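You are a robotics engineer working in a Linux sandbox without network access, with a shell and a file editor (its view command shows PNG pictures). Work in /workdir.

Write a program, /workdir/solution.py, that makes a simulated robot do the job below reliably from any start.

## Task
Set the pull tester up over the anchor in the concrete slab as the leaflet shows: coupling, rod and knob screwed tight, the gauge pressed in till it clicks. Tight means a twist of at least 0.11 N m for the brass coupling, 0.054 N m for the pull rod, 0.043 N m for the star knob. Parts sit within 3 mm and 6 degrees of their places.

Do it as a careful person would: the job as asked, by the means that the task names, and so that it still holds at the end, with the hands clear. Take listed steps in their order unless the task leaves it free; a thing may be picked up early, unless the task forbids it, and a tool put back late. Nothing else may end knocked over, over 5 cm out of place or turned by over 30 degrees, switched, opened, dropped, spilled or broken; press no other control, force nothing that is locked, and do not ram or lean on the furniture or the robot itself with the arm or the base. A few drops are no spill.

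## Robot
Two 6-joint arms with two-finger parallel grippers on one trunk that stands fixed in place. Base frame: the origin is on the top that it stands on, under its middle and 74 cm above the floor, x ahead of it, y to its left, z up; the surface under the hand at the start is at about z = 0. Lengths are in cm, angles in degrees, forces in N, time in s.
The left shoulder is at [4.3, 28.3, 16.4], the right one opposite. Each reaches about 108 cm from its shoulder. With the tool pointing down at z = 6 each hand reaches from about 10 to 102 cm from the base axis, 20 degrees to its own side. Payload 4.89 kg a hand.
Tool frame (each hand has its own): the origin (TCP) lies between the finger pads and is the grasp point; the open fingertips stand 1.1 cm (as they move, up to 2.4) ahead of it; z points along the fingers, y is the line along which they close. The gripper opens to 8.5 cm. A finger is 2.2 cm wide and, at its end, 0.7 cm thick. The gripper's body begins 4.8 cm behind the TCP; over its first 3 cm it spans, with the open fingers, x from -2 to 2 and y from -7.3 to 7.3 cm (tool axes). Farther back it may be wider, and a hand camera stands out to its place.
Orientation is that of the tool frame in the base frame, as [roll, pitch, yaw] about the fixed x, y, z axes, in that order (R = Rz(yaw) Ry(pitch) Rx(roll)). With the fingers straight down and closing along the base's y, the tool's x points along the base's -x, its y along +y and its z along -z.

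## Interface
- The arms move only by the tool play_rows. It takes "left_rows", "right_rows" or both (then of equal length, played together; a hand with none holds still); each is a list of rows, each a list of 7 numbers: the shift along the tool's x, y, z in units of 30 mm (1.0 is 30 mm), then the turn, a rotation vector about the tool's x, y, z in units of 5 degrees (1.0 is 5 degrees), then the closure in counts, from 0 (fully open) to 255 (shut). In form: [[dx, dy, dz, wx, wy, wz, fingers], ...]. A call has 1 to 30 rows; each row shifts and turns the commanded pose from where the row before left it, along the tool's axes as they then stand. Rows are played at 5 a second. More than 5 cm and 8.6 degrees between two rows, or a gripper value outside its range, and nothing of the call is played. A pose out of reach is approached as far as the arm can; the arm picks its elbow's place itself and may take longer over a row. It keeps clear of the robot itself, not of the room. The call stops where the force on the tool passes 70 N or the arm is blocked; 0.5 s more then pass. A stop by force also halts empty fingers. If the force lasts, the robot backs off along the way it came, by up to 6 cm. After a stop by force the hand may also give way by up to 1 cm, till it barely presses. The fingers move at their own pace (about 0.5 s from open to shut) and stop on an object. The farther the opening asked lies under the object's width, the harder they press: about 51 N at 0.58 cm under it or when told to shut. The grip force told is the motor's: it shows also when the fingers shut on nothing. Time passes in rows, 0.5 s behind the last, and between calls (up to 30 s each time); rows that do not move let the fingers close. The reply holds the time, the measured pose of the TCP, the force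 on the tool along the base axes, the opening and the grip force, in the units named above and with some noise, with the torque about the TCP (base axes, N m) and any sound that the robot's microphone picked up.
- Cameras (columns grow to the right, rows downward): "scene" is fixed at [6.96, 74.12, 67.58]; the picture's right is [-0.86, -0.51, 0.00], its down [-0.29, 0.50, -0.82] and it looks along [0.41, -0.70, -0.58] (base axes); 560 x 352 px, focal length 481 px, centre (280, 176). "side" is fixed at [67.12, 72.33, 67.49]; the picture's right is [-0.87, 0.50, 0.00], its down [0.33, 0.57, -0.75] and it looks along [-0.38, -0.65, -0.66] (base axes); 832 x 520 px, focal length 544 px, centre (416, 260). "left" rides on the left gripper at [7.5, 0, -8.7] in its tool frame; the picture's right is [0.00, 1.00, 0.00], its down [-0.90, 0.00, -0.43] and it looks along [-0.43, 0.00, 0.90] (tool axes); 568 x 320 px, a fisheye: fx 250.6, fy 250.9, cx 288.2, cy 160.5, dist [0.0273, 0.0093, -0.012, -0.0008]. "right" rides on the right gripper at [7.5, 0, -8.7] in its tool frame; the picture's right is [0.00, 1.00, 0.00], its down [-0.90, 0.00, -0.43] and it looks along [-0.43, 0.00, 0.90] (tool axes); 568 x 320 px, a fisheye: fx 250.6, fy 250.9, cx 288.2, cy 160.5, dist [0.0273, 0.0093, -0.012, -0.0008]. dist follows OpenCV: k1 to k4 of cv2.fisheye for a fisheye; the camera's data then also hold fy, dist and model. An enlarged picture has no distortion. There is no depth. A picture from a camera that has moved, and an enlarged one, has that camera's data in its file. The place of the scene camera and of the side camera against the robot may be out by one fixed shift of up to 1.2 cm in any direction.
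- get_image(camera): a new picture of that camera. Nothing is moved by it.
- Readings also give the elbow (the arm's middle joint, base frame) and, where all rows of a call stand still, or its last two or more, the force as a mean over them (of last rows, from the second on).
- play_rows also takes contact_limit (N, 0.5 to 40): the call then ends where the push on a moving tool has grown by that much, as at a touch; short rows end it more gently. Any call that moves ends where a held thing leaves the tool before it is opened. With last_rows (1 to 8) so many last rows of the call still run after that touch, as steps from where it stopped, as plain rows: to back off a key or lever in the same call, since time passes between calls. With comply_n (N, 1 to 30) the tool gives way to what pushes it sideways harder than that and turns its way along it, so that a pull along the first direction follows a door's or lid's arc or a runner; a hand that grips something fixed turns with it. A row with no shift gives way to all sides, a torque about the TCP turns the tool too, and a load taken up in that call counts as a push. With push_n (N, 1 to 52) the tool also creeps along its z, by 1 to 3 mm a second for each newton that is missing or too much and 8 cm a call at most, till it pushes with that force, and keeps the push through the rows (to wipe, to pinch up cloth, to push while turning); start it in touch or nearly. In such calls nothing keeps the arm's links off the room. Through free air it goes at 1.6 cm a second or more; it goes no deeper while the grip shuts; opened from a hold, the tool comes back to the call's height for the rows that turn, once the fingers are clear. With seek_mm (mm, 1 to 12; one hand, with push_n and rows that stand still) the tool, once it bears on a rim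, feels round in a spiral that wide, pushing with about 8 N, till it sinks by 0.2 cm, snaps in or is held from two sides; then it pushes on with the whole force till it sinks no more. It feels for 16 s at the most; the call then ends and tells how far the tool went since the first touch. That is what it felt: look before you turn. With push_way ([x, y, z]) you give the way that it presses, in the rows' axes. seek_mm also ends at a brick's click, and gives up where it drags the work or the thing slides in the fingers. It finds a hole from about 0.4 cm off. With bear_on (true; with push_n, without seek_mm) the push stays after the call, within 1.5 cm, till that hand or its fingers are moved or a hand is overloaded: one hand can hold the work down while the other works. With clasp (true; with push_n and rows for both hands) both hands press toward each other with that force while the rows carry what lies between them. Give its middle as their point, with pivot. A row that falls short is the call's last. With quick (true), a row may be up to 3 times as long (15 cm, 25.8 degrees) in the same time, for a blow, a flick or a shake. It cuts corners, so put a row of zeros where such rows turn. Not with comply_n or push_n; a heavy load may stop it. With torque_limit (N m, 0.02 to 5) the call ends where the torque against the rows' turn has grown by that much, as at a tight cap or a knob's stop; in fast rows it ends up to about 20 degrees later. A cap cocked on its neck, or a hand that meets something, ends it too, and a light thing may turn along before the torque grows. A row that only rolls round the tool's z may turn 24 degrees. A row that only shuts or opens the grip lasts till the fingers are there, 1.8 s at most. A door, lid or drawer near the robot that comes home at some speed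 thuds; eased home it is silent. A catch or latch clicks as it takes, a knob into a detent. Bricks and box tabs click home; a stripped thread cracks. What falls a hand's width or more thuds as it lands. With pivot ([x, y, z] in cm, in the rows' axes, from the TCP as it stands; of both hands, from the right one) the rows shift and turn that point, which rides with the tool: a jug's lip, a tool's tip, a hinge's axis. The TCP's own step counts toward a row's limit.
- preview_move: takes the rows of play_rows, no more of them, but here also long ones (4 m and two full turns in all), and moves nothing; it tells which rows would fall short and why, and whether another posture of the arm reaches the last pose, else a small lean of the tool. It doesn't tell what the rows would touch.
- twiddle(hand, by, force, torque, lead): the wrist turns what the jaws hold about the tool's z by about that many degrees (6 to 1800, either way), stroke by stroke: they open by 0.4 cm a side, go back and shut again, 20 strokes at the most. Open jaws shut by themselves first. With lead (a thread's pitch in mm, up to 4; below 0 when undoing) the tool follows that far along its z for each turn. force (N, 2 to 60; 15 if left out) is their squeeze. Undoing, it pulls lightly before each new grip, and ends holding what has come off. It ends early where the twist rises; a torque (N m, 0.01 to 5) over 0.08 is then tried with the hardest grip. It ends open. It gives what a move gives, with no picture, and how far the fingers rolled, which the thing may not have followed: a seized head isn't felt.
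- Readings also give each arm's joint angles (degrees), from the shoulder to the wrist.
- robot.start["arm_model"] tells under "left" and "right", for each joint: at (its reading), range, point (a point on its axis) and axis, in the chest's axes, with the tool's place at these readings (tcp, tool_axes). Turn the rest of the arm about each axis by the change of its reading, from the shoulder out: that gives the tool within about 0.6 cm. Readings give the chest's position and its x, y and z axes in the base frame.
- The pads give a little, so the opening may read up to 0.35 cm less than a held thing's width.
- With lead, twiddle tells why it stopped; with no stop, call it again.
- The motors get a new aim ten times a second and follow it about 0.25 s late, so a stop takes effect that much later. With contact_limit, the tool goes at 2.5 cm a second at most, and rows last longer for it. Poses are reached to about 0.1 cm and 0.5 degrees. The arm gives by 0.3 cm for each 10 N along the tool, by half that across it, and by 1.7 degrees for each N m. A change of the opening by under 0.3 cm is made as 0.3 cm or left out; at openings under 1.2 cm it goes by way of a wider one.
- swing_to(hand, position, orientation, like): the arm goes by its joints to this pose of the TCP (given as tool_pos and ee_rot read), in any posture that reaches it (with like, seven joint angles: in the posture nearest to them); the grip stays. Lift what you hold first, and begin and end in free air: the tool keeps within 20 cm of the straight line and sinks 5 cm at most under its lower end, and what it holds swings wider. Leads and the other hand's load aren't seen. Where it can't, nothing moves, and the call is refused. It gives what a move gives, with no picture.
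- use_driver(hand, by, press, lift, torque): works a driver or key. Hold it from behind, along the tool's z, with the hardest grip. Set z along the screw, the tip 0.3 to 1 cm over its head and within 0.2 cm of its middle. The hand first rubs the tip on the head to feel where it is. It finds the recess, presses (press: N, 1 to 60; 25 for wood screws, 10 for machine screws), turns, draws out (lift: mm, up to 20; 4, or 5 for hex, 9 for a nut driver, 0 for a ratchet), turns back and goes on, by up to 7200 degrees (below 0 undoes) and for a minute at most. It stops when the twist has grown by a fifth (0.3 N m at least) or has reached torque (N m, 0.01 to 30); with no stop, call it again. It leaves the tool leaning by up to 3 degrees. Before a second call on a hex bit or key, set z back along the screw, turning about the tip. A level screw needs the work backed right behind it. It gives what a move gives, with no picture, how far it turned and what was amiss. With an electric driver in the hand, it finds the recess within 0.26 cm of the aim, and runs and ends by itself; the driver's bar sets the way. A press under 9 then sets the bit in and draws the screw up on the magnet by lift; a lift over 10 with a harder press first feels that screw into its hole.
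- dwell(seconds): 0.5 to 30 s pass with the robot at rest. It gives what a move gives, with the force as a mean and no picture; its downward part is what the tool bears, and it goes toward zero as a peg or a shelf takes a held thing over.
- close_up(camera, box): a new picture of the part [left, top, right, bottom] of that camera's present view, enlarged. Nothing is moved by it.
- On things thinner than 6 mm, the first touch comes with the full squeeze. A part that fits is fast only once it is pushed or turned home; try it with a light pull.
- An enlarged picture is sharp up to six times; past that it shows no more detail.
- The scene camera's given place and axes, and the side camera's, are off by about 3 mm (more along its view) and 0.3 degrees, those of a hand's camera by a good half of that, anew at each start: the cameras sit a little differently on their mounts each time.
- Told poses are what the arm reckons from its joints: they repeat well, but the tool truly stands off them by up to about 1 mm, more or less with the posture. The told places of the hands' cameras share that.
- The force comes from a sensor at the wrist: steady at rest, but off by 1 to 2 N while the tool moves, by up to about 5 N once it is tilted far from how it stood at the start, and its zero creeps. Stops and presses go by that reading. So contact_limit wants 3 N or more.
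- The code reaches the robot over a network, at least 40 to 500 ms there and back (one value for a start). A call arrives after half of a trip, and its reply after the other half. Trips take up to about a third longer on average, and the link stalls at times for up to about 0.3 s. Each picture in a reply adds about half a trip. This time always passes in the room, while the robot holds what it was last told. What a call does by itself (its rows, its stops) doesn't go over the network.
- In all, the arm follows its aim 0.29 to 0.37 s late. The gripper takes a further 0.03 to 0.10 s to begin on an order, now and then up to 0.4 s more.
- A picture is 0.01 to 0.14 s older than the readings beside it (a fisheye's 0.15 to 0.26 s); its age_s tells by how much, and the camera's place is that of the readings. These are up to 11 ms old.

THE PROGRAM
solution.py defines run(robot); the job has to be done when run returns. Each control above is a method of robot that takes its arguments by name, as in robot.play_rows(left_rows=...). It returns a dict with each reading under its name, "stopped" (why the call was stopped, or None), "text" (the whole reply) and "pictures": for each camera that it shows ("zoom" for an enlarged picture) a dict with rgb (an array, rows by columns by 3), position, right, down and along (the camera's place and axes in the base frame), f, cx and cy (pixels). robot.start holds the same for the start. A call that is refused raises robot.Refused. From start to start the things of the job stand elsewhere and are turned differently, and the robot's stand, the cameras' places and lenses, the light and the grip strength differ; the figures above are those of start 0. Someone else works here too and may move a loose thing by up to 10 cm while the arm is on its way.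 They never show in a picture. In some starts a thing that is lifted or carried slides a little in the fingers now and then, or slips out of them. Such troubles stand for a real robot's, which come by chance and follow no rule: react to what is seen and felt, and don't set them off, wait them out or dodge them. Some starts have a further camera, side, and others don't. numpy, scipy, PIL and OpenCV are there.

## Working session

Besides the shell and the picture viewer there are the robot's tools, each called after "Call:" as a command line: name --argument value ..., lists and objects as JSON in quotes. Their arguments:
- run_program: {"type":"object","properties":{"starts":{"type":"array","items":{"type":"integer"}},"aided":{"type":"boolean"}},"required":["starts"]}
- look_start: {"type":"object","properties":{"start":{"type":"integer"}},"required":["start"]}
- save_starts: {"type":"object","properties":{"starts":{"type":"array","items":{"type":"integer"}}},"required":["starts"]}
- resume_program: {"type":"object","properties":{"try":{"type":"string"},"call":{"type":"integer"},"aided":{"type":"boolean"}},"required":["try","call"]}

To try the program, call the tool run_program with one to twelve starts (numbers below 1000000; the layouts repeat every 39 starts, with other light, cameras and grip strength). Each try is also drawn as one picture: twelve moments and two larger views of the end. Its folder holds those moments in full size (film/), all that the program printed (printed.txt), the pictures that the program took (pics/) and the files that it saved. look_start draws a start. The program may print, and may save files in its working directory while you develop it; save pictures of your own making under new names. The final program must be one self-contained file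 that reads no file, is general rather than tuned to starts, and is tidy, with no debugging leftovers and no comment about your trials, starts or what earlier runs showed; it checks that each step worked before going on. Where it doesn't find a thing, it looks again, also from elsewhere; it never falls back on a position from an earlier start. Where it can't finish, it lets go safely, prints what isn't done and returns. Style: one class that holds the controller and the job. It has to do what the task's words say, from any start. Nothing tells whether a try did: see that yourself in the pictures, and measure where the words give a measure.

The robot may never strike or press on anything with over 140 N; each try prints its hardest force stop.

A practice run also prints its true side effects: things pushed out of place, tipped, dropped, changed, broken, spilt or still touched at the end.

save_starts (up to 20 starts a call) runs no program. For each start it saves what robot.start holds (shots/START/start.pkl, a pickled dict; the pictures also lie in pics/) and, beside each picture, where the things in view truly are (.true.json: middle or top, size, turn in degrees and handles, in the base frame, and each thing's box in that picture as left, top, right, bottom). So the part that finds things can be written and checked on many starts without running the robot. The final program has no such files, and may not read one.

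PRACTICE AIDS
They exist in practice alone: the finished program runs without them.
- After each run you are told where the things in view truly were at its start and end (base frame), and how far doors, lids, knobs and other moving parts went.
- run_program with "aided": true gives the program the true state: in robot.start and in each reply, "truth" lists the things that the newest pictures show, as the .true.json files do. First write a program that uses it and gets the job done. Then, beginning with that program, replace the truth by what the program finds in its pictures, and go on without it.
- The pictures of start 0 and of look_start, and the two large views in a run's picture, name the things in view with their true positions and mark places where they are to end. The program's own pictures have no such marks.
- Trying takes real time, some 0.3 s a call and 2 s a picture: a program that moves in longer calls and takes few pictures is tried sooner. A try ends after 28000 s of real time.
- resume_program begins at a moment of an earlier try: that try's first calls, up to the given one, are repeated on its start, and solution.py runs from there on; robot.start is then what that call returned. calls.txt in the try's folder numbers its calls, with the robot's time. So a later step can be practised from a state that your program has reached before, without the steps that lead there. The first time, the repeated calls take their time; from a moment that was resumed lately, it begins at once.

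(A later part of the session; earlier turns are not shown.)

View /workdir/runs/038_start59/film.png

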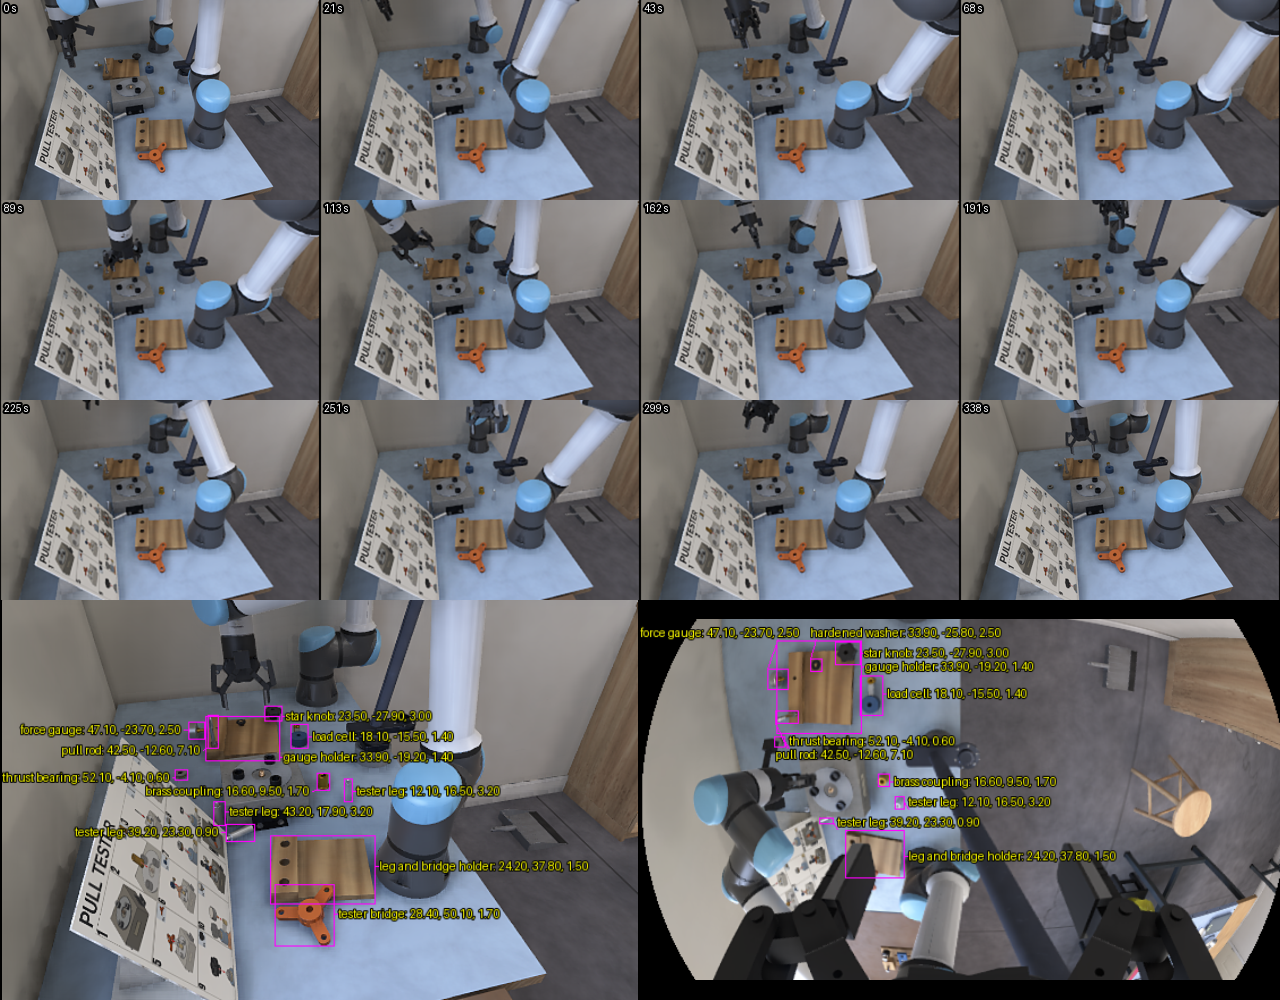

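```bash
cd /workdir && cat build.sh && wc -l src/* && cat src/f_search* src/n_finding*
```

```text
#!/bin/bash
cat /workdir/src/[a-z]_*.py > /workdir/dev/job.py
if [ "$1" == final ]; then cp /workdir/dev/job.py /workdir/solution.py; else cat /workdir/dev/job.py $1 /workdir/dev/debug.py > /workdir/solution.py; fi
   103 src/a_geometry.py
   179 src/b_shapes.py
    91 src/c_models.py
   225 src/d_vision.py
   170 src/e_arms.py
   221 src/f_search.py
    47 src/g_grasps.py
   317 src/m_motion.py
   160 src/n_finding.py
   176 src/o_planning.py
   370 src/p_handling.py
  2059 total


# ------------------------------------------------------------------------------------------ search

SLANTS = 8
CELL = 6
SKY = 500.0
# Each colour's warmth, greenness and lightness against the table top's, and how far they stray.
TINTS = np.array([((0.16, 0, -0.05), (0.13, 0.05, 0.7)), ((1.35, 0.3, -0.65), (0.55, 0.14, 0.8)),
                  ((1.15, -0.05, -0.5), (0.35, 0.05, 0.7)), ((-0.33, -0.02, -0.7), (0.16, 0.05, 0.6)),
                  ((0.2, 0, -1.15), (0.2, 0.06, 0.45)), ((0.25, 0, 0.25), (0.11, 0.04, 0.5)),
                  ((0.76, 0.05, -0.3), (0.16, 0.04, 0.7)), ((0.33, 0.01, -0.2), (0.11, 0.04, 0.6))], np.float32)


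def stencils(shape):
    """For each line of sight, a few points of the shape's outline and of its faces."""
    if shape.stencils is None:
        rows, faces = [], shape.faces
        for sight in SIGHTS:
            eye = shape.middle + 50 * sight
            view = Record(pose=shift(eye) @ aligned(Z, -sight), f=600, centre=np.full(2, 999), size=np.full(2, 1999))
            seen = outline(shape, np.eye(4), view, pitch=1.0)
            shown = (faces.normal @ sight).clip(0) * ~hidden(shape.solids, faces.at, eye) + 1e-9
            edge, face = (np.searchsorted(np.cumsum(odds), (np.arange(count) + 0.5) / count * odds.sum())
                          for odds, count in ((seen.share, 40), (shown, 16)))
            rows.append((np.vstack([seen.at[edge], faces.at[face]]), shape.edges.way[seen.index[edge]],
                         faces.colour[face]))
        at, way, colour = map(np.array, zip(*rows))
        shape.stencils = Record(at=at.astype(np.float32), way=way.astype(np.float32), colour=colour)
    return shape.stencils


def edge_maps(view):
    """How surely an edge runs through each pixel, in each of the slants."""
    u, v = np.meshgrid(*[np.arange(-5, 6, dtype=np.float32)] * 2)
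    slopes = []
    for c, s, _ in (heading(180 * k / SLANTS) for k in range(SLANTS)):
        along, across = u * c + v * s, v * c - u * s
        kernel = across * np.exp(-along ** 2 / 10 - across ** 2)
        channels = cv2.filter2D(view.light, -1, kernel / np.sum(kernel * across))
        slopes.append(np.sqrt(cv2.transform(channels ** 2, np.ones((1, 3)) / 3)))
    sharp = np.array([slope - 1.2 * slopes[k - SLANTS // 2] - 0.9 * cv2.GaussianBlur(slope, (0, 0), 3.0)
                      for k, slope in enumerate(slopes)]) - 0.3 * view.floor
    return sharp.clip(0) / (sharp.clip(0) + 1.2 * view.floor)


def table_points(view):
    """Where the rays through a coarse grid of the view's pixels meet the table top."""
    pixels = np.stack(np.meshgrid(*(np.arange(CELL / 2, side + CELL / 2, CELL) for side in view.size)), -1)
    rays = np.dstack([(pixels - view.centre) / view.f, np.ones(pixels.shape[:2])]) @ view.pose[:3, :3].T
    depth = view.pose[2, 3] / np.maximum(-rays[..., 2], 0.1)
    return view.pose[:3, 3] + depth[..., None] * rays, depth


def study(view, things):
    """Readies the view's maps for a search among what the known things leave unexplained."""
    eye, (ground, depth) = view.pose[:3, 3], table_points(view)
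    middle, radius = ground[len(ground) // 2, len(ground) // 2], length(ground[0, 0] - ground[-1, -1]) / 2

    def blot(solids):
        covered = cover(in_the_way(solids, eye, middle, radius), ground.reshape(-1, 3), eye)
        view.depth = np.minimum(view.depth, depth * (1 - covered.reshape(depth.shape)))

    if view.maps is None:
        view.depth, view.levels = depth, {}
        blot(view.blockers)
        logs = np.log(cv2.resize(view.rgb, tuple(view.size // 2), interpolation=cv2.INTER_AREA).astype(np.float32) + 6)
        tint = logs @ np.array([[1, -0.5, 1 / 3], [0, 1, 1 / 3], [-1, -0.5, 1 / 3]], np.float32)
        coarse = cv2.resize(tint, depth.shape[::-1], interpolation=cv2.INTER_AREA)
        bare = coarse[view.depth >= np.minimum(depth, np.median(view.depth / depth) * depth)]
        tint -= np.median(bare[np.abs(bare[:, 0] - np.percentile(bare[:, 0], 20)) < 0.1], 0)
        colours = [1 / (1 + dot((tint - mean) / stray, (tint - mean) / stray) ** 2 / 4) for mean, stray in TINTS]
        view.maps = np.vstack([halved(edge_maps(view), np.maximum), colours]).astype(np.float32)
    for thing in things:
        if not any(thing.pose is pose for pose in view.known):
            view.known.append(thing.pose)
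            view.levels = {}
            blot(placed(thing.shape.solids, thing.pose))
            seen, keep = outline(thing.shape, thing.pose, view, pitch=1.5), np.ones(view.maps.shape[1:], np.float32)
            for pixel, along, away in zip(seen.pixel / 2, seen.across[:, ::-1] * (1, -1), seen.depth):
                ends = np.round([pixel + side * along * 0.15 * view.f / away / 2 for side in (1, -1)])
                cv2.line(keep, *ends.astype(int).tolist(), 0.3, max(2, round(0.12 * view.f / away)))
            view.maps[:SLANTS] *= keep


def halved(maps, merge):
    maps = maps[:, :maps.shape[1] // 2 * 2, :maps.shape[2] // 2 * 2]
    return merge(merge(maps[:, ::2, ::2], maps[:, 1::2, ::2]), merge(maps[:, ::2, 1::2], maps[:, 1::2, 1::2]))


def blurred(view, level):
    """The view's maps in cells of 2 ** level pixels; an edge counts by what it has over the clutter round it."""
    if level not in view.levels:
        edges, colours = view.maps[:SLANTS], view.maps[SLANTS:]
        for _ in range(level - 1):
            edges, colours = halved(edges, np.maximum), halved(colours, np.add) / 4
        edges = [np.maximum(edge, 1.5 * cv2.GaussianBlur(edge, (0, 0), 0.8)).clip(0, 1) for edge in edges]
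        clutter = cv2.GaussianBlur(np.mean(edges, 0), (0, 0), 2.0)
        view.levels[level] = np.vstack([edges - clutter, 0.7 * colours])
    return view.levels[level]


def glance(shape, poses, views, blur):
    """How well the views show the shape's edges and colours at each pose, give or take the blur."""
    stencil, found, weight = stencils(shape), np.zeros(len(poses)), np.zeros(len(poses))
    centres = poses[:, :3, :3] @ shape.middle + poses[:, :3, 3]
    edges, faces = stencil.way.shape[1], stencil.colour.shape[1]
    shares = np.repeat([0.7 / edges, 0.3 / faces], [edges, faces]).astype(np.float32)
    for view in views:
        pixels, depth = project(view, centres)
        near = np.nonzero(inside(view, pixels, -0.5 * shape.radius * view.f / depth[:, None]))[0]
        for some in np.array_split(near, len(near) // 4000 + 1) if len(near) else ():
            level = int(np.clip(round(math.log2(blur * view.f / np.median(depth[near]))), 1, 5))
            maps = blurred(view, level)
            local = (inverse(view.pose) @ poses[some]).astype(np.float32)
            sights = ((view.pose[:3, 3] - centres[some])[:, None] @ poses[some, :3, :3])[:, 0]
            index, axes = np.argmax(sights @ SIGHTS.T, 1), local[:, :3, :3]
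            x, y, z = (axes @ stencil.at[index].transpose(0, 2, 1) + local[:, :3, 3:]).transpose(1, 0, 2)
            a, b, c = (axes @ stencil.way[index].transpose(0, 2, 1)).transpose(1, 0, 2)
            x, y = x / z, y / z
            angle = np.arctan2(b - y[:, :edges] * c, a - x[:, :edges] * c)
            layers = np.hstack([np.rint(angle * (SLANTS / np.pi)).astype(int) % SLANTS, SLANTS + stencil.colour[index]])
            u, v = (np.floor(t * view.f + float(middle) + 0.5).astype(int) for t, middle in zip((x, y), view.centre))
            shown = (u >= 0) & (v >= 0) & (u >> level < maps.shape[2]) & (v >> level < maps.shape[1])
            u, v = u * shown, v * shown
            shown &= z < view.depth[v // CELL, u // CELL] + 1.0
            found[some] += (maps[layers, v >> level, u >> level] * shown) @ shares
            weight[some] += shown @ shares
    return found / (weight + 0.4)


def relief(things, on_parts=False):
    """The height that a part can lie at, as a function of places; where none can lie, it is out of all sight."""
    tops = [(shift(ROOT * (1, side, 0)), (7.7, 0), SKY) for side in (1, -1)] + [(np.eye(4), (5.3, 0), SKY)]
    for thing in things:
        if thing.kind == 'leaflet':
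            tops.append((thing.pose, (9.9, 21.2), SKY))
        elif thing.kind in BASES or on_parts and thing.pose[2, 2] > 0.98:
            solids = placed(thing.shape.solids, thing.pose)
            tops += [(pose, half, pose[2, 3] + half[2]) for pose, half in zip(solids.pose, solids.half)
                     if min(half[0], half[1] or half[0]) > (2 if thing.kind in BASES else 1.1)]

    def height(points):
        found = np.zeros(points.shape[:-1])
        for pose, half, top in tops:
            x, y = np.moveaxis(np.abs((points[..., :2] - pose[:2, 3]) @ pose[:2, :2]), -1, 0)
            found = np.maximum(found, top * ((x < half[0] - 0.3) & (y < half[1] - 0.3) if half[1]
                                             else np.hypot(x, y) < half[0] - 0.3))
        return found
    return height


def resting(shape, axes, spots, height):
    """Poses with these axes and their middles over the spots, lowered till they rest."""
    poses = np.tile(np.eye(4), (len(axes), 1, 1))
    poses[:, :3, :3], poses[:, :2, 3] = axes, spots[:, :2] - axes[:, :2] @ shape.middle
    points = spread(poses, shape.corners)
    poses[:, 2, 3] = (height(points) - points[..., 2]).max(1)
    return poses


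def leaders(scores, spots, radius, count, each=1):
    """Indices of the best scores, at most so many in each of so many neighbourhoods."""
    order, best = np.argsort(-scores), []
    while len(order) and len(best) < count:
        near = length(spots[order, :2] - spots[order[0], :2]) < radius
        best.append(order[near][:each])
        order = order[~near]
    return np.concatenate(best)


def search(shape, views, spots, height, random, tumbled=False, count=8):
    """The likeliest poses of the shape, with its middle near one of the spots, and their scores."""
    coarse = 1.3 if shape.radius > 9 else min(0.67, shape.radius / 6)
    apart = max(2.0, 0.5 * shape.radius)

    def trial(axes, spots, blur):
        poses = resting(shape, axes, spots, height)
        return Record(pose=poses, spot=spots, score=glance(shape, poses, views, blur))

    def fittest(pool, young):
        return chosen(pool, pool.score.reshape(-1, young).argmax(1) + np.arange(0, len(pool.score), young))

    def rolled(count, widths):
        return Rotation.from_rotvec(random.normal(size=(count, 3)) * np.radians(widths)).as_matrix()

    def around(spots, repeats, width):
        return np.repeat(spots, repeats, 0) + random.uniform(-width, width, (len(spots) * repeats, 3)) * (1, 1, 0)

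    def shaken(pool, blur, width, slide=0.0, young=40):
        axes, spots = np.repeat(pool.pose[:, :3, :3], young, 0), around(pool.spot, young, width + slide)
        free = (axes[:, 2:, 2] < 0.9999) | (Z > 0)
        axes = rolled(len(axes), math.degrees(width / shape.radius) * free) @ axes
        axes[::young], spots[::young] = pool.pose[:, :3, :3], pool.spot
        return fittest(trial(axes, spots, blur), young)

    def spun(pool, blur):
        turns = spins(*range(0, max(shape.period, 1), 5))
        poses = (pool.pose[:, None] @ turns).reshape(-1, 4, 4)
        return fittest(trial(poses[:, :3, :3], spread(poses, shape.middle[None])[:, 0], blur), len(turns))

    first = trial(rolled(len(spots), (0, 0, 999)), spots, coarse)
    seeds, pools = spots[leaders(first.score, spots, apart, 2 * count)], []
    for lean, repeats in ((0, 60 + 8 * shape.period), (15, 1500), (120, 1500))[:3 if tumbled else 1]:
        spots = around(seeds, repeats, min((0.6 if lean else 0.3) * shape.radius, 2.5))
        pool = trial(rolled(len(spots), (lean, lean, 0)) @ rolled(len(spots), (0, 0, 999)), spots, coarse)
        pools.append(chosen(pool, leaders(pool.score, spots, apart, count, 4)))
    pool = shaken(shaken(joined(pools), coarse, coarse), coarse / 2, 0.7 * coarse)
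    pool = shaken(pool, coarse, 0.0, 0.4 * shape.radius, 160)
    pool = spun(shaken(shaken(pool, coarse / 2, 0.7 * coarse), coarse / 2, 0.4 * coarse), coarse / 2)
    pool = shaken(shaken(pool, 0.17, 0.25 * coarse), 0.17, 0.07)
    return chosen(pool, np.argsort(-pool.score))


def variants(shape, pose, views, random, count=4000):
    """The few poses near this one, turned about its axis, higher or lower, that the views bear out best."""
    steps = np.tile(np.eye(4), (count, 1, 1))
    angles = random.normal(size=(count, 3)) * (180, 3, 3)
    steps[:, :3, :3] = Rotation.from_euler('zxy', angles, degrees=True).as_matrix()
    steps[:, :3, 3] = random.normal(size=(count, 3)) * (0.15, 0.15, 1.0)
    return (pose @ steps)[np.argsort(-glance(shape, pose @ steps, views, 0.25))[:3]]

    def views_of(self, thing):
        """Close pictures of the thing from two sides."""
        views, radius = [], thing.shape.radius
        for _ in range(2):
            view = self.behold(middle_of(thing), radius + 3, 21 + 0.5 * radius, 30, unlike=views, thing=thing)
            views += [view] if view else []
        return views

    def wide_views(self, points, slant=0):
        views = [self.behold(point, 20, 46, slant) for point in points]
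        return [view for view in views if view]

    # ------------------------------------------------------------------------------------- finding

    def stations(self):
        """Points of the table over which a camera sees all of it, in the order of a sweep."""
        return [self.corner() + (-back, left, 0) for row, left in enumerate(range(26, 99, 18))
                for back in (57, 41, 25)[::1 if row % 2 else -1]]

    def spots(self, step, near=None, within=0.0):
        """A grid over the table, or over the part of it within that distance of a point."""
        far, right, _ = self.corner()
        xs, ys = np.arange(far - 78, far - 1, step), np.arange(right + 2, right + 118, step)
        grid = np.stack(np.meshgrid(xs, ys, [0.0]), -1).reshape(-1, 3)
        return grid if near is None else grid[length(grid[:, :2] - near[:2]) < within]

    def candidates(self, thing, views, spots, count=5, on_parts=False):
        """Poses at which the views may show the thing, the likeliest first, with their scores."""
        others, shape = self.known([thing]), thing.shape
        for view in views:
            study(view, others)
        found = search(shape, views, spots, relief(others, on_parts), self.random, bool(shape.holds), count)
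        overlapping = gaps(self.bodies([thing]), spread(found.pose, shape.hull)) < -0.55
        found.score -= 0.02 * (found.pose[:, 2, 2] < -0.5) + overlapping
        return chosen(found, np.argsort(-found.score))

    def survey(self):
        """Finds the slab, the holders, the leaflet and the parts, and how the hands' cameras truly sit."""
        for hand in HANDS:
            self.glide(hand, shift(0, 0, max(0, 36 - self.tool(hand)[2, 3])) @ self.tool(hand), 4, still=1)
        views = self.wide_views(self.stations())
        for thing in self.things[:4]:
            if not self.find_base(thing, views):
                views += self.wide_views(self.stations(), 18)
                if not self.find_base(thing, views):
                    raise RuntimeError(f'the {name_of(thing)} was not found')
        self.floor = OVER_PARTS
        for hand, first in ((self.active, True), (OTHER[self.active], False)):
            self.calibrate_camera(hand, first)
        for view in views:
            view.pose = shift(self.offset[view.hand]) @ view.pose @ self.mount[view.hand]
            view.maps, view.known = None, []
        for thing in self.things[1:4]:
            thing.pose = fit(thing.shape, thing.pose, views, self.world([thing]), freedom=FLAT)
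        doubtful = []
        for thing in self.things[4:]:
            if thing.kind in BERTHS:
                thing.pose = self.rod_holder.pose @ BERTHS[thing.kind]
                continue
            found = self.candidates(thing, views, self.spots(0.7))
            thing.pose = found.pose[0]
            doubtful += [thing] * bool(found.score[0] < 0.42)
        for thing in doubtful:
            self.find(thing, views)
        self.floor = 0.0

    def find_base(self, thing, views):
        spots = self.spots(2.0)
        found = self.candidates(thing, views, np.repeat(spots[distance(self.world([thing]), spots + Z) > 5], 6, 0), 4)
        if found.score[0] > 0.35:
            thing.pose = fit(thing.shape, found.pose[0], views, self.world([thing]), (0.8, 0.5, 0.3, 0.2, 0.1), FLAT)
        return found.score[0] > 0.35

    def calibrate_camera(self, hand, first):
        """Sees the slab from all round: that tells how the camera sits, and where this arm reckons the slab is."""
        views, slab = [], self.slab
        for index, angle in enumerate(range(90, -270, -60)):
            view = self.behold(carry(slab.pose, PLATE_TOP * Z), 9, (20, 33)[index % 2], 25, (hand,), views[-2:],
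                               heading(angle if hand == 'right' else -angle))
            views += [view] if view else []
        if len(views) < 3:
            raise RuntimeError(f'the {hand} camera can not see the slab')
        moved_by, turned_by, self.mount[hand] = calibrate(slab.shape, slab.pose, views, self.world([slab]))
        accepted = moved_by * (1, 1, 0) * first
        slab.pose = shift(accepted) @ slab.pose @ turn(Z, turned_by * (1 if first else 0.5))
        self.offset[hand] = accepted - moved_by

    def merit(self, thing, pose, views):
        """How well the views bear out that the thing is at the pose; not at all if another part is there.

        The bearing's top has the washer's outline, but is not black."""
        shape, world = thing.shape, self.world([thing])
        parts = [placed(other.shape.solids, other.pose) for other in self.known([thing]) if other.shape.holds]
        within = carry(pose, shape.faces.at - 0.15 * shape.faces.normal)
        if np.mean(distance(joined([NOTHING, *parts]), within) < 0) > 0.25:
            return 0.0
        if thing.kind == 'washer' and pose[2, 3] > SOCKET_TOP and lightness(shape, pose, views, world) > 0.9:
            return 0.0
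        share, shown = agreement(shape, pose, views, world)
        return share * min(1.0, shown / 0.6)

    def best_fit(self, thing, poses, views):
        """The best of the fits that start from the poses, and its merit; level ones are preferred."""
        shape, world = thing.shape, self.world([thing])

        def rated(pose, bonus=0.0):
            return self.merit(thing, pose, views) - 0.04 * (pose[2, 2] < -0.5) + bonus, pose

        fits = [rated(fit(shape, pose, views, world), 0.02 * (index == 0)) for index, pose in enumerate(poses)]
        for _, pose in sorted(fits, key=lambda found: -found[0])[:2]:
            if abs(pose[2, 2]) > 0.96:
                level = about(carry(pose, shape.middle), aligned(pose[:3, 2], np.sign(pose[2, 2]) * Z)) @ pose
                fits.append(rated(fit(shape, level, views, world, (0.2, 0.12, 0.08, 0.05), LEVEL), 0.05))
        pose = max(fits, key=lambda found: found[0])[1]
        return pose, self.merit(thing, pose, views)

    def examine(self, thing):
        """Looks closely where the thing is thought to be; if it is about there, sets its pose and says so."""
        shape, views = thing.shape, self.views_of(thing)
        if not views:
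            return False
        levels = shape.middle[2], np.mean(shape.holds[-1][1:3])
        flip, flip_in_hold = (about(level * Z, turn(X, 180)) for level in levels)
        resting_near = self.candidates(thing, views, self.spots(0.4, middle_of(thing), 4), 2).pose[:4]
        pose, merit = self.best_fit(thing, [thing.pose, thing.pose @ flip, thing.pose @ flip_in_hold, *resting_near,
                                            *variants(shape, thing.pose, views, self.random)], views)
        if thing.kind == 'cell' and mouth_votes(shape, pose, views, self.world([thing])) < 0:
            pose, merit = self.best_fit(thing, [pose @ flip], views)
        if merit < SEEN + 0.1 * (thing.kind in PLAIN):
            return False
        thing.pose = pose @ flip if thing.kind in REVERSIBLE and pose[2, 2] < 0 else pose
        return True

    def find(self, thing, views=()):
        """Makes sure of the thing's pose. Where it isn't, looks round that place, and then everywhere, twice."""
        if thing.pose is not None and self.examine(thing):
            return
        last = thing.last if thing.pose is None else middle_of(thing)
        nearby = [last * (1, 1, 0) + 8 * heading(angle) for angle in (0, 120, 240)]
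        floor, self.floor, views = self.floor, OVER_PARTS, list(views)
        tried = []
        try:
            for points, slant, within, on_parts in (([], 0, 999, False), (nearby, 9, 22, False), ([], 0, 22, True),
                                                    (self.stations(), 0, 999, False), (self.stations(), 27, 999, True)):
                thing.pose, thing.last = None, last
                views += self.wide_views(points, slant)
                if not views:
                    continue
                found = self.candidates(thing, views, self.spots(0.7, last, within), on_parts=on_parts)
                for index in leaders(found.score, found.spot, 3.0, 3):
                    if found.score[index] > 0.25 and not any(length(found.spot[index] - spot) < 1 for spot in tried):
                        tried.append(found.spot[index])
                        thing.pose = found.pose[index]
                        if self.examine(thing):
                            return
            thing.pose = None
            raise RuntimeError(f'the {name_of(thing)} was not found')
        finally:
            self.floor = floor
```

```bash
cd /workdir && cat dev/h.py dev/show.py dev/ed.py dev/debug.py; ls runs/038_start59 runs/038_start59/film
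```

```text
from core import *
class R: pass
def state(run,idx,call=None):
    """job as it stood at view idx of a run"""
    n=int(run.split('start')[1]); rb=R()
    rb.start=start(n if os.path.exists(f'/workdir/shots/{n}/start.pkl') else n%39 if os.path.exists(f'/workdir/shots/{n%39}/start.pkl') else 0); J=PullTesterJob(rb); J.floor=0.0
    S=shots(run)
    for t,(k,P) in zip(J.things,S[idx]['things']): t.pose=P; t.shape=M[k]
    sl=J.slab.pose[:3,3]; J.room=np.array([[-28,sl[1]-63.5-0.5,0],[sl[0]+41.5+0.5,75,130.]])
    if call:
        J.state=[s for m,_,_,s in calls(run) if m<=call][-1]
    return J
def why(J,thing,place,leans):
    o=grasps(thing.shape); o=chosen(o,np.isin(o.lean,leans)); tools=thing.pose@o.pose; C={}
    for i in np.nonzero(tools[:,2,2]<-0.4)[0][::1]:
        w=o.width[i]
        for h in HANDS:
            if np.isnan(solve(h,tools[i])).any(): r='ik'
            elif J.hand_gaps(tools[i][None],hand_skin(round(10*(w+0.8))))[0]<0.03: r='hand'
            elif J.link_gaps(h,solve(h,tools[i]),w)[0]<0: r='link'
            elif J.way_out(h,tools[i],-tools[i][:3,2],w+0.8,())[1]==np.inf: r='out'
            elif C.get((h,o.lean[i],'noplace'),0)+C.get((h,o.lean[i],'OK'),0)>12: continue
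            else: r='OK' if J.placing(h,thing,inverse(o.pose[i]),w,place) else 'noplace'
            C[h,o.lean[i],r]=C.get((h,o.lean[i],r),0)+1
    print({f'{a[0]}{b}{c}':v for (a,b,c),v in sorted(C.items())})
def fake(J):
    J.state=dict(J.state)
    def follow(hand,rows):
        T=forward(hand,rows[-1])[0][0]; J.state[hand+'_joint angles']=np.insert(rows[-1],2,0); J.state[hand+'_tool_pos']=T[:3,3]; J.state[hand+'_ee_rot']=Rotation.from_matrix(T[:3,:3]).as_euler('xyz',degrees=True)
        print('   follow',hand,len(rows),rows[-1].round(),'maxz',forward(hand,rows)[0][:,2,3].max().round())
    J.follow=follow
def comps(J,hand,j): return dict(link=J.link_gaps(hand,j)[0].round(2),hand=J.hand_gaps(forward(hand,j)[0],J.hand_points(hand))[0].round(2),arms=J.arms_gaps(hand,j)[0].round(2))
def trial(J,hand,pose,then):
    try: J.travel(hand,pose,then); print('  ok')
    except RuntimeError as e: print('  ',e,'start',J.joints(hand).round(),comps(J,hand,J.joints(hand)),'goal',solve(hand,pose)[0].round(),comps(J,hand,solve(hand,pose)[0]),'other',J.joints(OTHER[hand]).round())
from core import *
# show.py RUN cols size idx... ; overlay with 'o' as last argument
S=shots(sys.argv[1]); cols,sz=int(sys.argv[2]),int(sys.argv[3]); over=sys.argv[-1]=='o'; ims=[]
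for i in map(int,sys.argv[4:len(sys.argv)-over]):
    v=unpack(S[i]); nxt=next((d for d in S[i+1:] if any(a[1] is not b[1] and (a[1] is None or b[1] is None or not np.array_equal(a[1],b[1])) for a,b in zip(d['things'],S[i]['things']))),S[i])
    items=[(M[k],P) for k,P in nxt['things'] if P is not None and not(v.load and k==v.load[0])]+([(M[v.load[0]],v.tool@v.load[1])] if v.load else [])
    im=draw(v,items if over else [],joined([NOTHING]+[placed(s.solids,P) for s,P in items]),size=sz); cv2.putText(im,f"{i} {v.tag}",(4,14),0,0.45,(0,255,255),1); ims.append(im)
mont(ims,'/workdir/v/a.png',cols,sz,sz)
def sub(p,a,b):
    p='/workdir/src/'+p; s=open(p).read(); assert s.count(a)==1,(p,s.count(a),a); open(p,'w').write(s.replace(a,b))
def between(p,a,b,new):
    p='/workdir/src/'+p; s=open(p).read(); i=s.index(a); j=s.index(b,i+1) if b else len(s); open(p,'w').write(s[:i]+new+s[j:])


import pickle as _pk, time as _tm, traceback as _tb, os as _os
np.set_printoptions(precision=2, suppress=True, linewidth=200)
_LOG = open('log.txt', 'w'); _V = []; _ST = {}
def _log(*a): print(*a, file=_LOG, flush=True)
def _slim(v): return {k: x for k, x in vars(v).items() if k not in ('light', 'maps', 'known', 'depth', 'levels')}
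def _v(x): return '[' + ' '.join(f'{a:.2f}' for a in x) + ']'
def _show(x):
    if isinstance(x, np.ndarray) and x.shape == (4, 4): return f'<{x[0,3]:.2f} {x[1,3]:.2f} {x[2,3]:.2f} t{tilt_of(x):.0f} y{bearing_of(x[:3,0]):.0f}>'
    if isinstance(x, Record):
        if hasattr(x, 'kind'): return x.kind
        if hasattr(x, 'rgb'): return 'view'
        if hasattr(x, 'score'): return _show(x.pose[0]) + f'{x.score[0]:.2f}'
        if hasattr(x, 'poses'): return '@' + _show(x.poses[0])
        if hasattr(x, 'grasp'): return f'{x.hand[0]} cost{x.cost:.1f} lean{x.lean} g{_show(x.grasp)} sp{x.spare} st{x.stand} lift{_v(x.lift)}'
        return '{' + ' '.join(f'{k}={_show(v)}' for k, v in vars(x).items()) + '}'
    if isinstance(x, (list, tuple)): return '(' + ' '.join(map(_show, x[:3])) + (' ..)' if len(x) > 3 else ')')
    if isinstance(x, np.ndarray): return _v(x) if x.size <= 6 and x.ndim == 1 else (_show(x[0]) + '..' if x.ndim == 3 else _v(x.ravel()[:3]) + '..')
    if isinstance(x, float): return f'{x:.2f}'
    return str(x)[:70]
_D = [0]; _SP = []
def _wrap(name, enter=False, args=1):
    f = getattr(PullTesterJob, name, None)
    if f is None: return
    def g(self, *a, **k):
        head = ' ' * _D[0] + f"{name} {' '.join(map(_show, a[:args]))}"
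        if enter: _log(head, f"t{self.state['time']:.0f} #{_SP[0].n}")
        _D[0] += enter; n0 = len(_V); c0 = _tm.process_time(); _M.clear()
        try: r = f(self, *a, **k)
        except RuntimeError as e:
            if not getattr(e, 'told', 0): _log(head, '!!', e); e.told = 1
            raise
        finally: _D[0] -= enter
        more = ''
        if name == 'examine': more = _show(a[0].pose) + ' ' + ' '.join(_M)
        if name == 'calibrate_camera': more = _v(self.offset[a[0]]) + _v(step_of(self.mount[a[0]])[:3]) + _show(self.slab.pose)
        if name == 'check_grip': more = ' '.join(_M) + ' ' + _show(self.load[a[0]].grip)
        if name == 'candidates' and _tb.extract_stack()[-2].name == 'examine': return r
        if not enter: _log(head, f'v{n0}+{len(_V) - n0}' if len(_V) > n0 else '', '' if r is None and more else _show(r), more, f'cpu{_tm.process_time() - c0:.0f}' if _tm.process_time() - c0 > 6 else '')
        return r
    setattr(PullTesterJob, name, g)
_M = []; _bf = PullTesterJob.best_fit
def _bf2(self, *a):
    r = _bf(self, *a); _M.append(f'm{r[1]:.2f}' + ('' if r[1] > SEEN else _show(r[0]))); return r
PullTesterJob.best_fit = _bf2
_snap = PullTesterJob.snap
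def _snap2(self, hand, point, radius):
    v = _snap(self, hand, point, radius); d = _slim(v)
    d['tag'] = ' '.join(f.name for f in _tb.extract_stack()[-7:-1] if f.name not in ('g', 'behold', '<listcomp>'))[-34:]
    d['things'] = [(t.kind, t.pose) for t in self.things]; d['load'] = self.load[hand] and (self.load[hand].kind, self.load[hand].grip); d['time'] = self.state['time']
    d['rgb'] = cv2.imencode('.png', v.rgb, [cv2.IMWRITE_PNG_COMPRESSION, 1])[1]
    _pk.dump(d, _VF); _VF.flush(); _V.append(1)
    return v
_VF = open('views.pkl', 'wb'); PullTesterJob.snap = _snap2; _CF = open('calls.pkl', 'wb')
class _Spy:
    def __init__(self, robot): self.r, self.n = robot, 0; _SP.append(self)
    def __getattr__(self, name):
        f = getattr(self.r, name)
        if not callable(f) or isinstance(f, type): return f
        def g(**k):
            s = f(**k); self.n += 1
            if name not in ('close_up', 'get_image'):
                _pk.dump((self.n, name, k, {a: b for a, b in s.items() if a != 'pictures'}), _CF); _CF.flush()
                h = k.get('hand') or ('left' if 'left_rows' in k else 'right'); o = {a: b for a, b in k.items() if not a.endswith('rows') and a not in ('hand', 'push_way', 'lead', 'force')}
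                heard = [l for l in s['text'].split('\n') if 'heard' in l]
                if set(o) - {'contact_limit'} or s['stopped'] or heard:
                    why = str(s['stopped'] or ''); why = 'TOUCH' if 'changed by as much' in why else why.split('): ')[-1][:60]
                    _log(' ' * _D[0] + f"#{self.n} {h[0]} {' '.join(f'{a[:4]}{b:g}' for a, b in o.items())} p{_v(s[h+'_tool_pos'])} F{_v(s.get(h+'_mean force', s[h+'_force']))} w{s[h+'_width']} {why} {' '.join(heard)[:60]}")
            return s
        return g
for _n in ('drag_out', 'fasten', 'true_up', 'survey', 'pick', 'put', 'recover', 'install', 'review', 'set_down'): _wrap(_n, True)
for _n in ('candidates', 'examine', 'calibrate_camera', 'check_grip', 'confirm', 'start_thread'): _wrap(_n)
_wrap('plan', args=3)
_run = run
def run(robot):
    _run(_Spy(robot)); _log('calls done; cpu', round(_tm.process_time()))
runs/038_start59:
calls.pkl
calls.txt
film
film.png
log.txt
pics
printed.txt
solution.py
travel.pkl
travel.txt
views.pkl

runs/038_start59/film:
00_0s.png
01_21s.png
02_43s.png
03_68s.png
04_89s.png
05_113s.png
06_162s.png
07_191s.png
08_225s.png
09_251s.png
10_299s.png
11_338s.png
```

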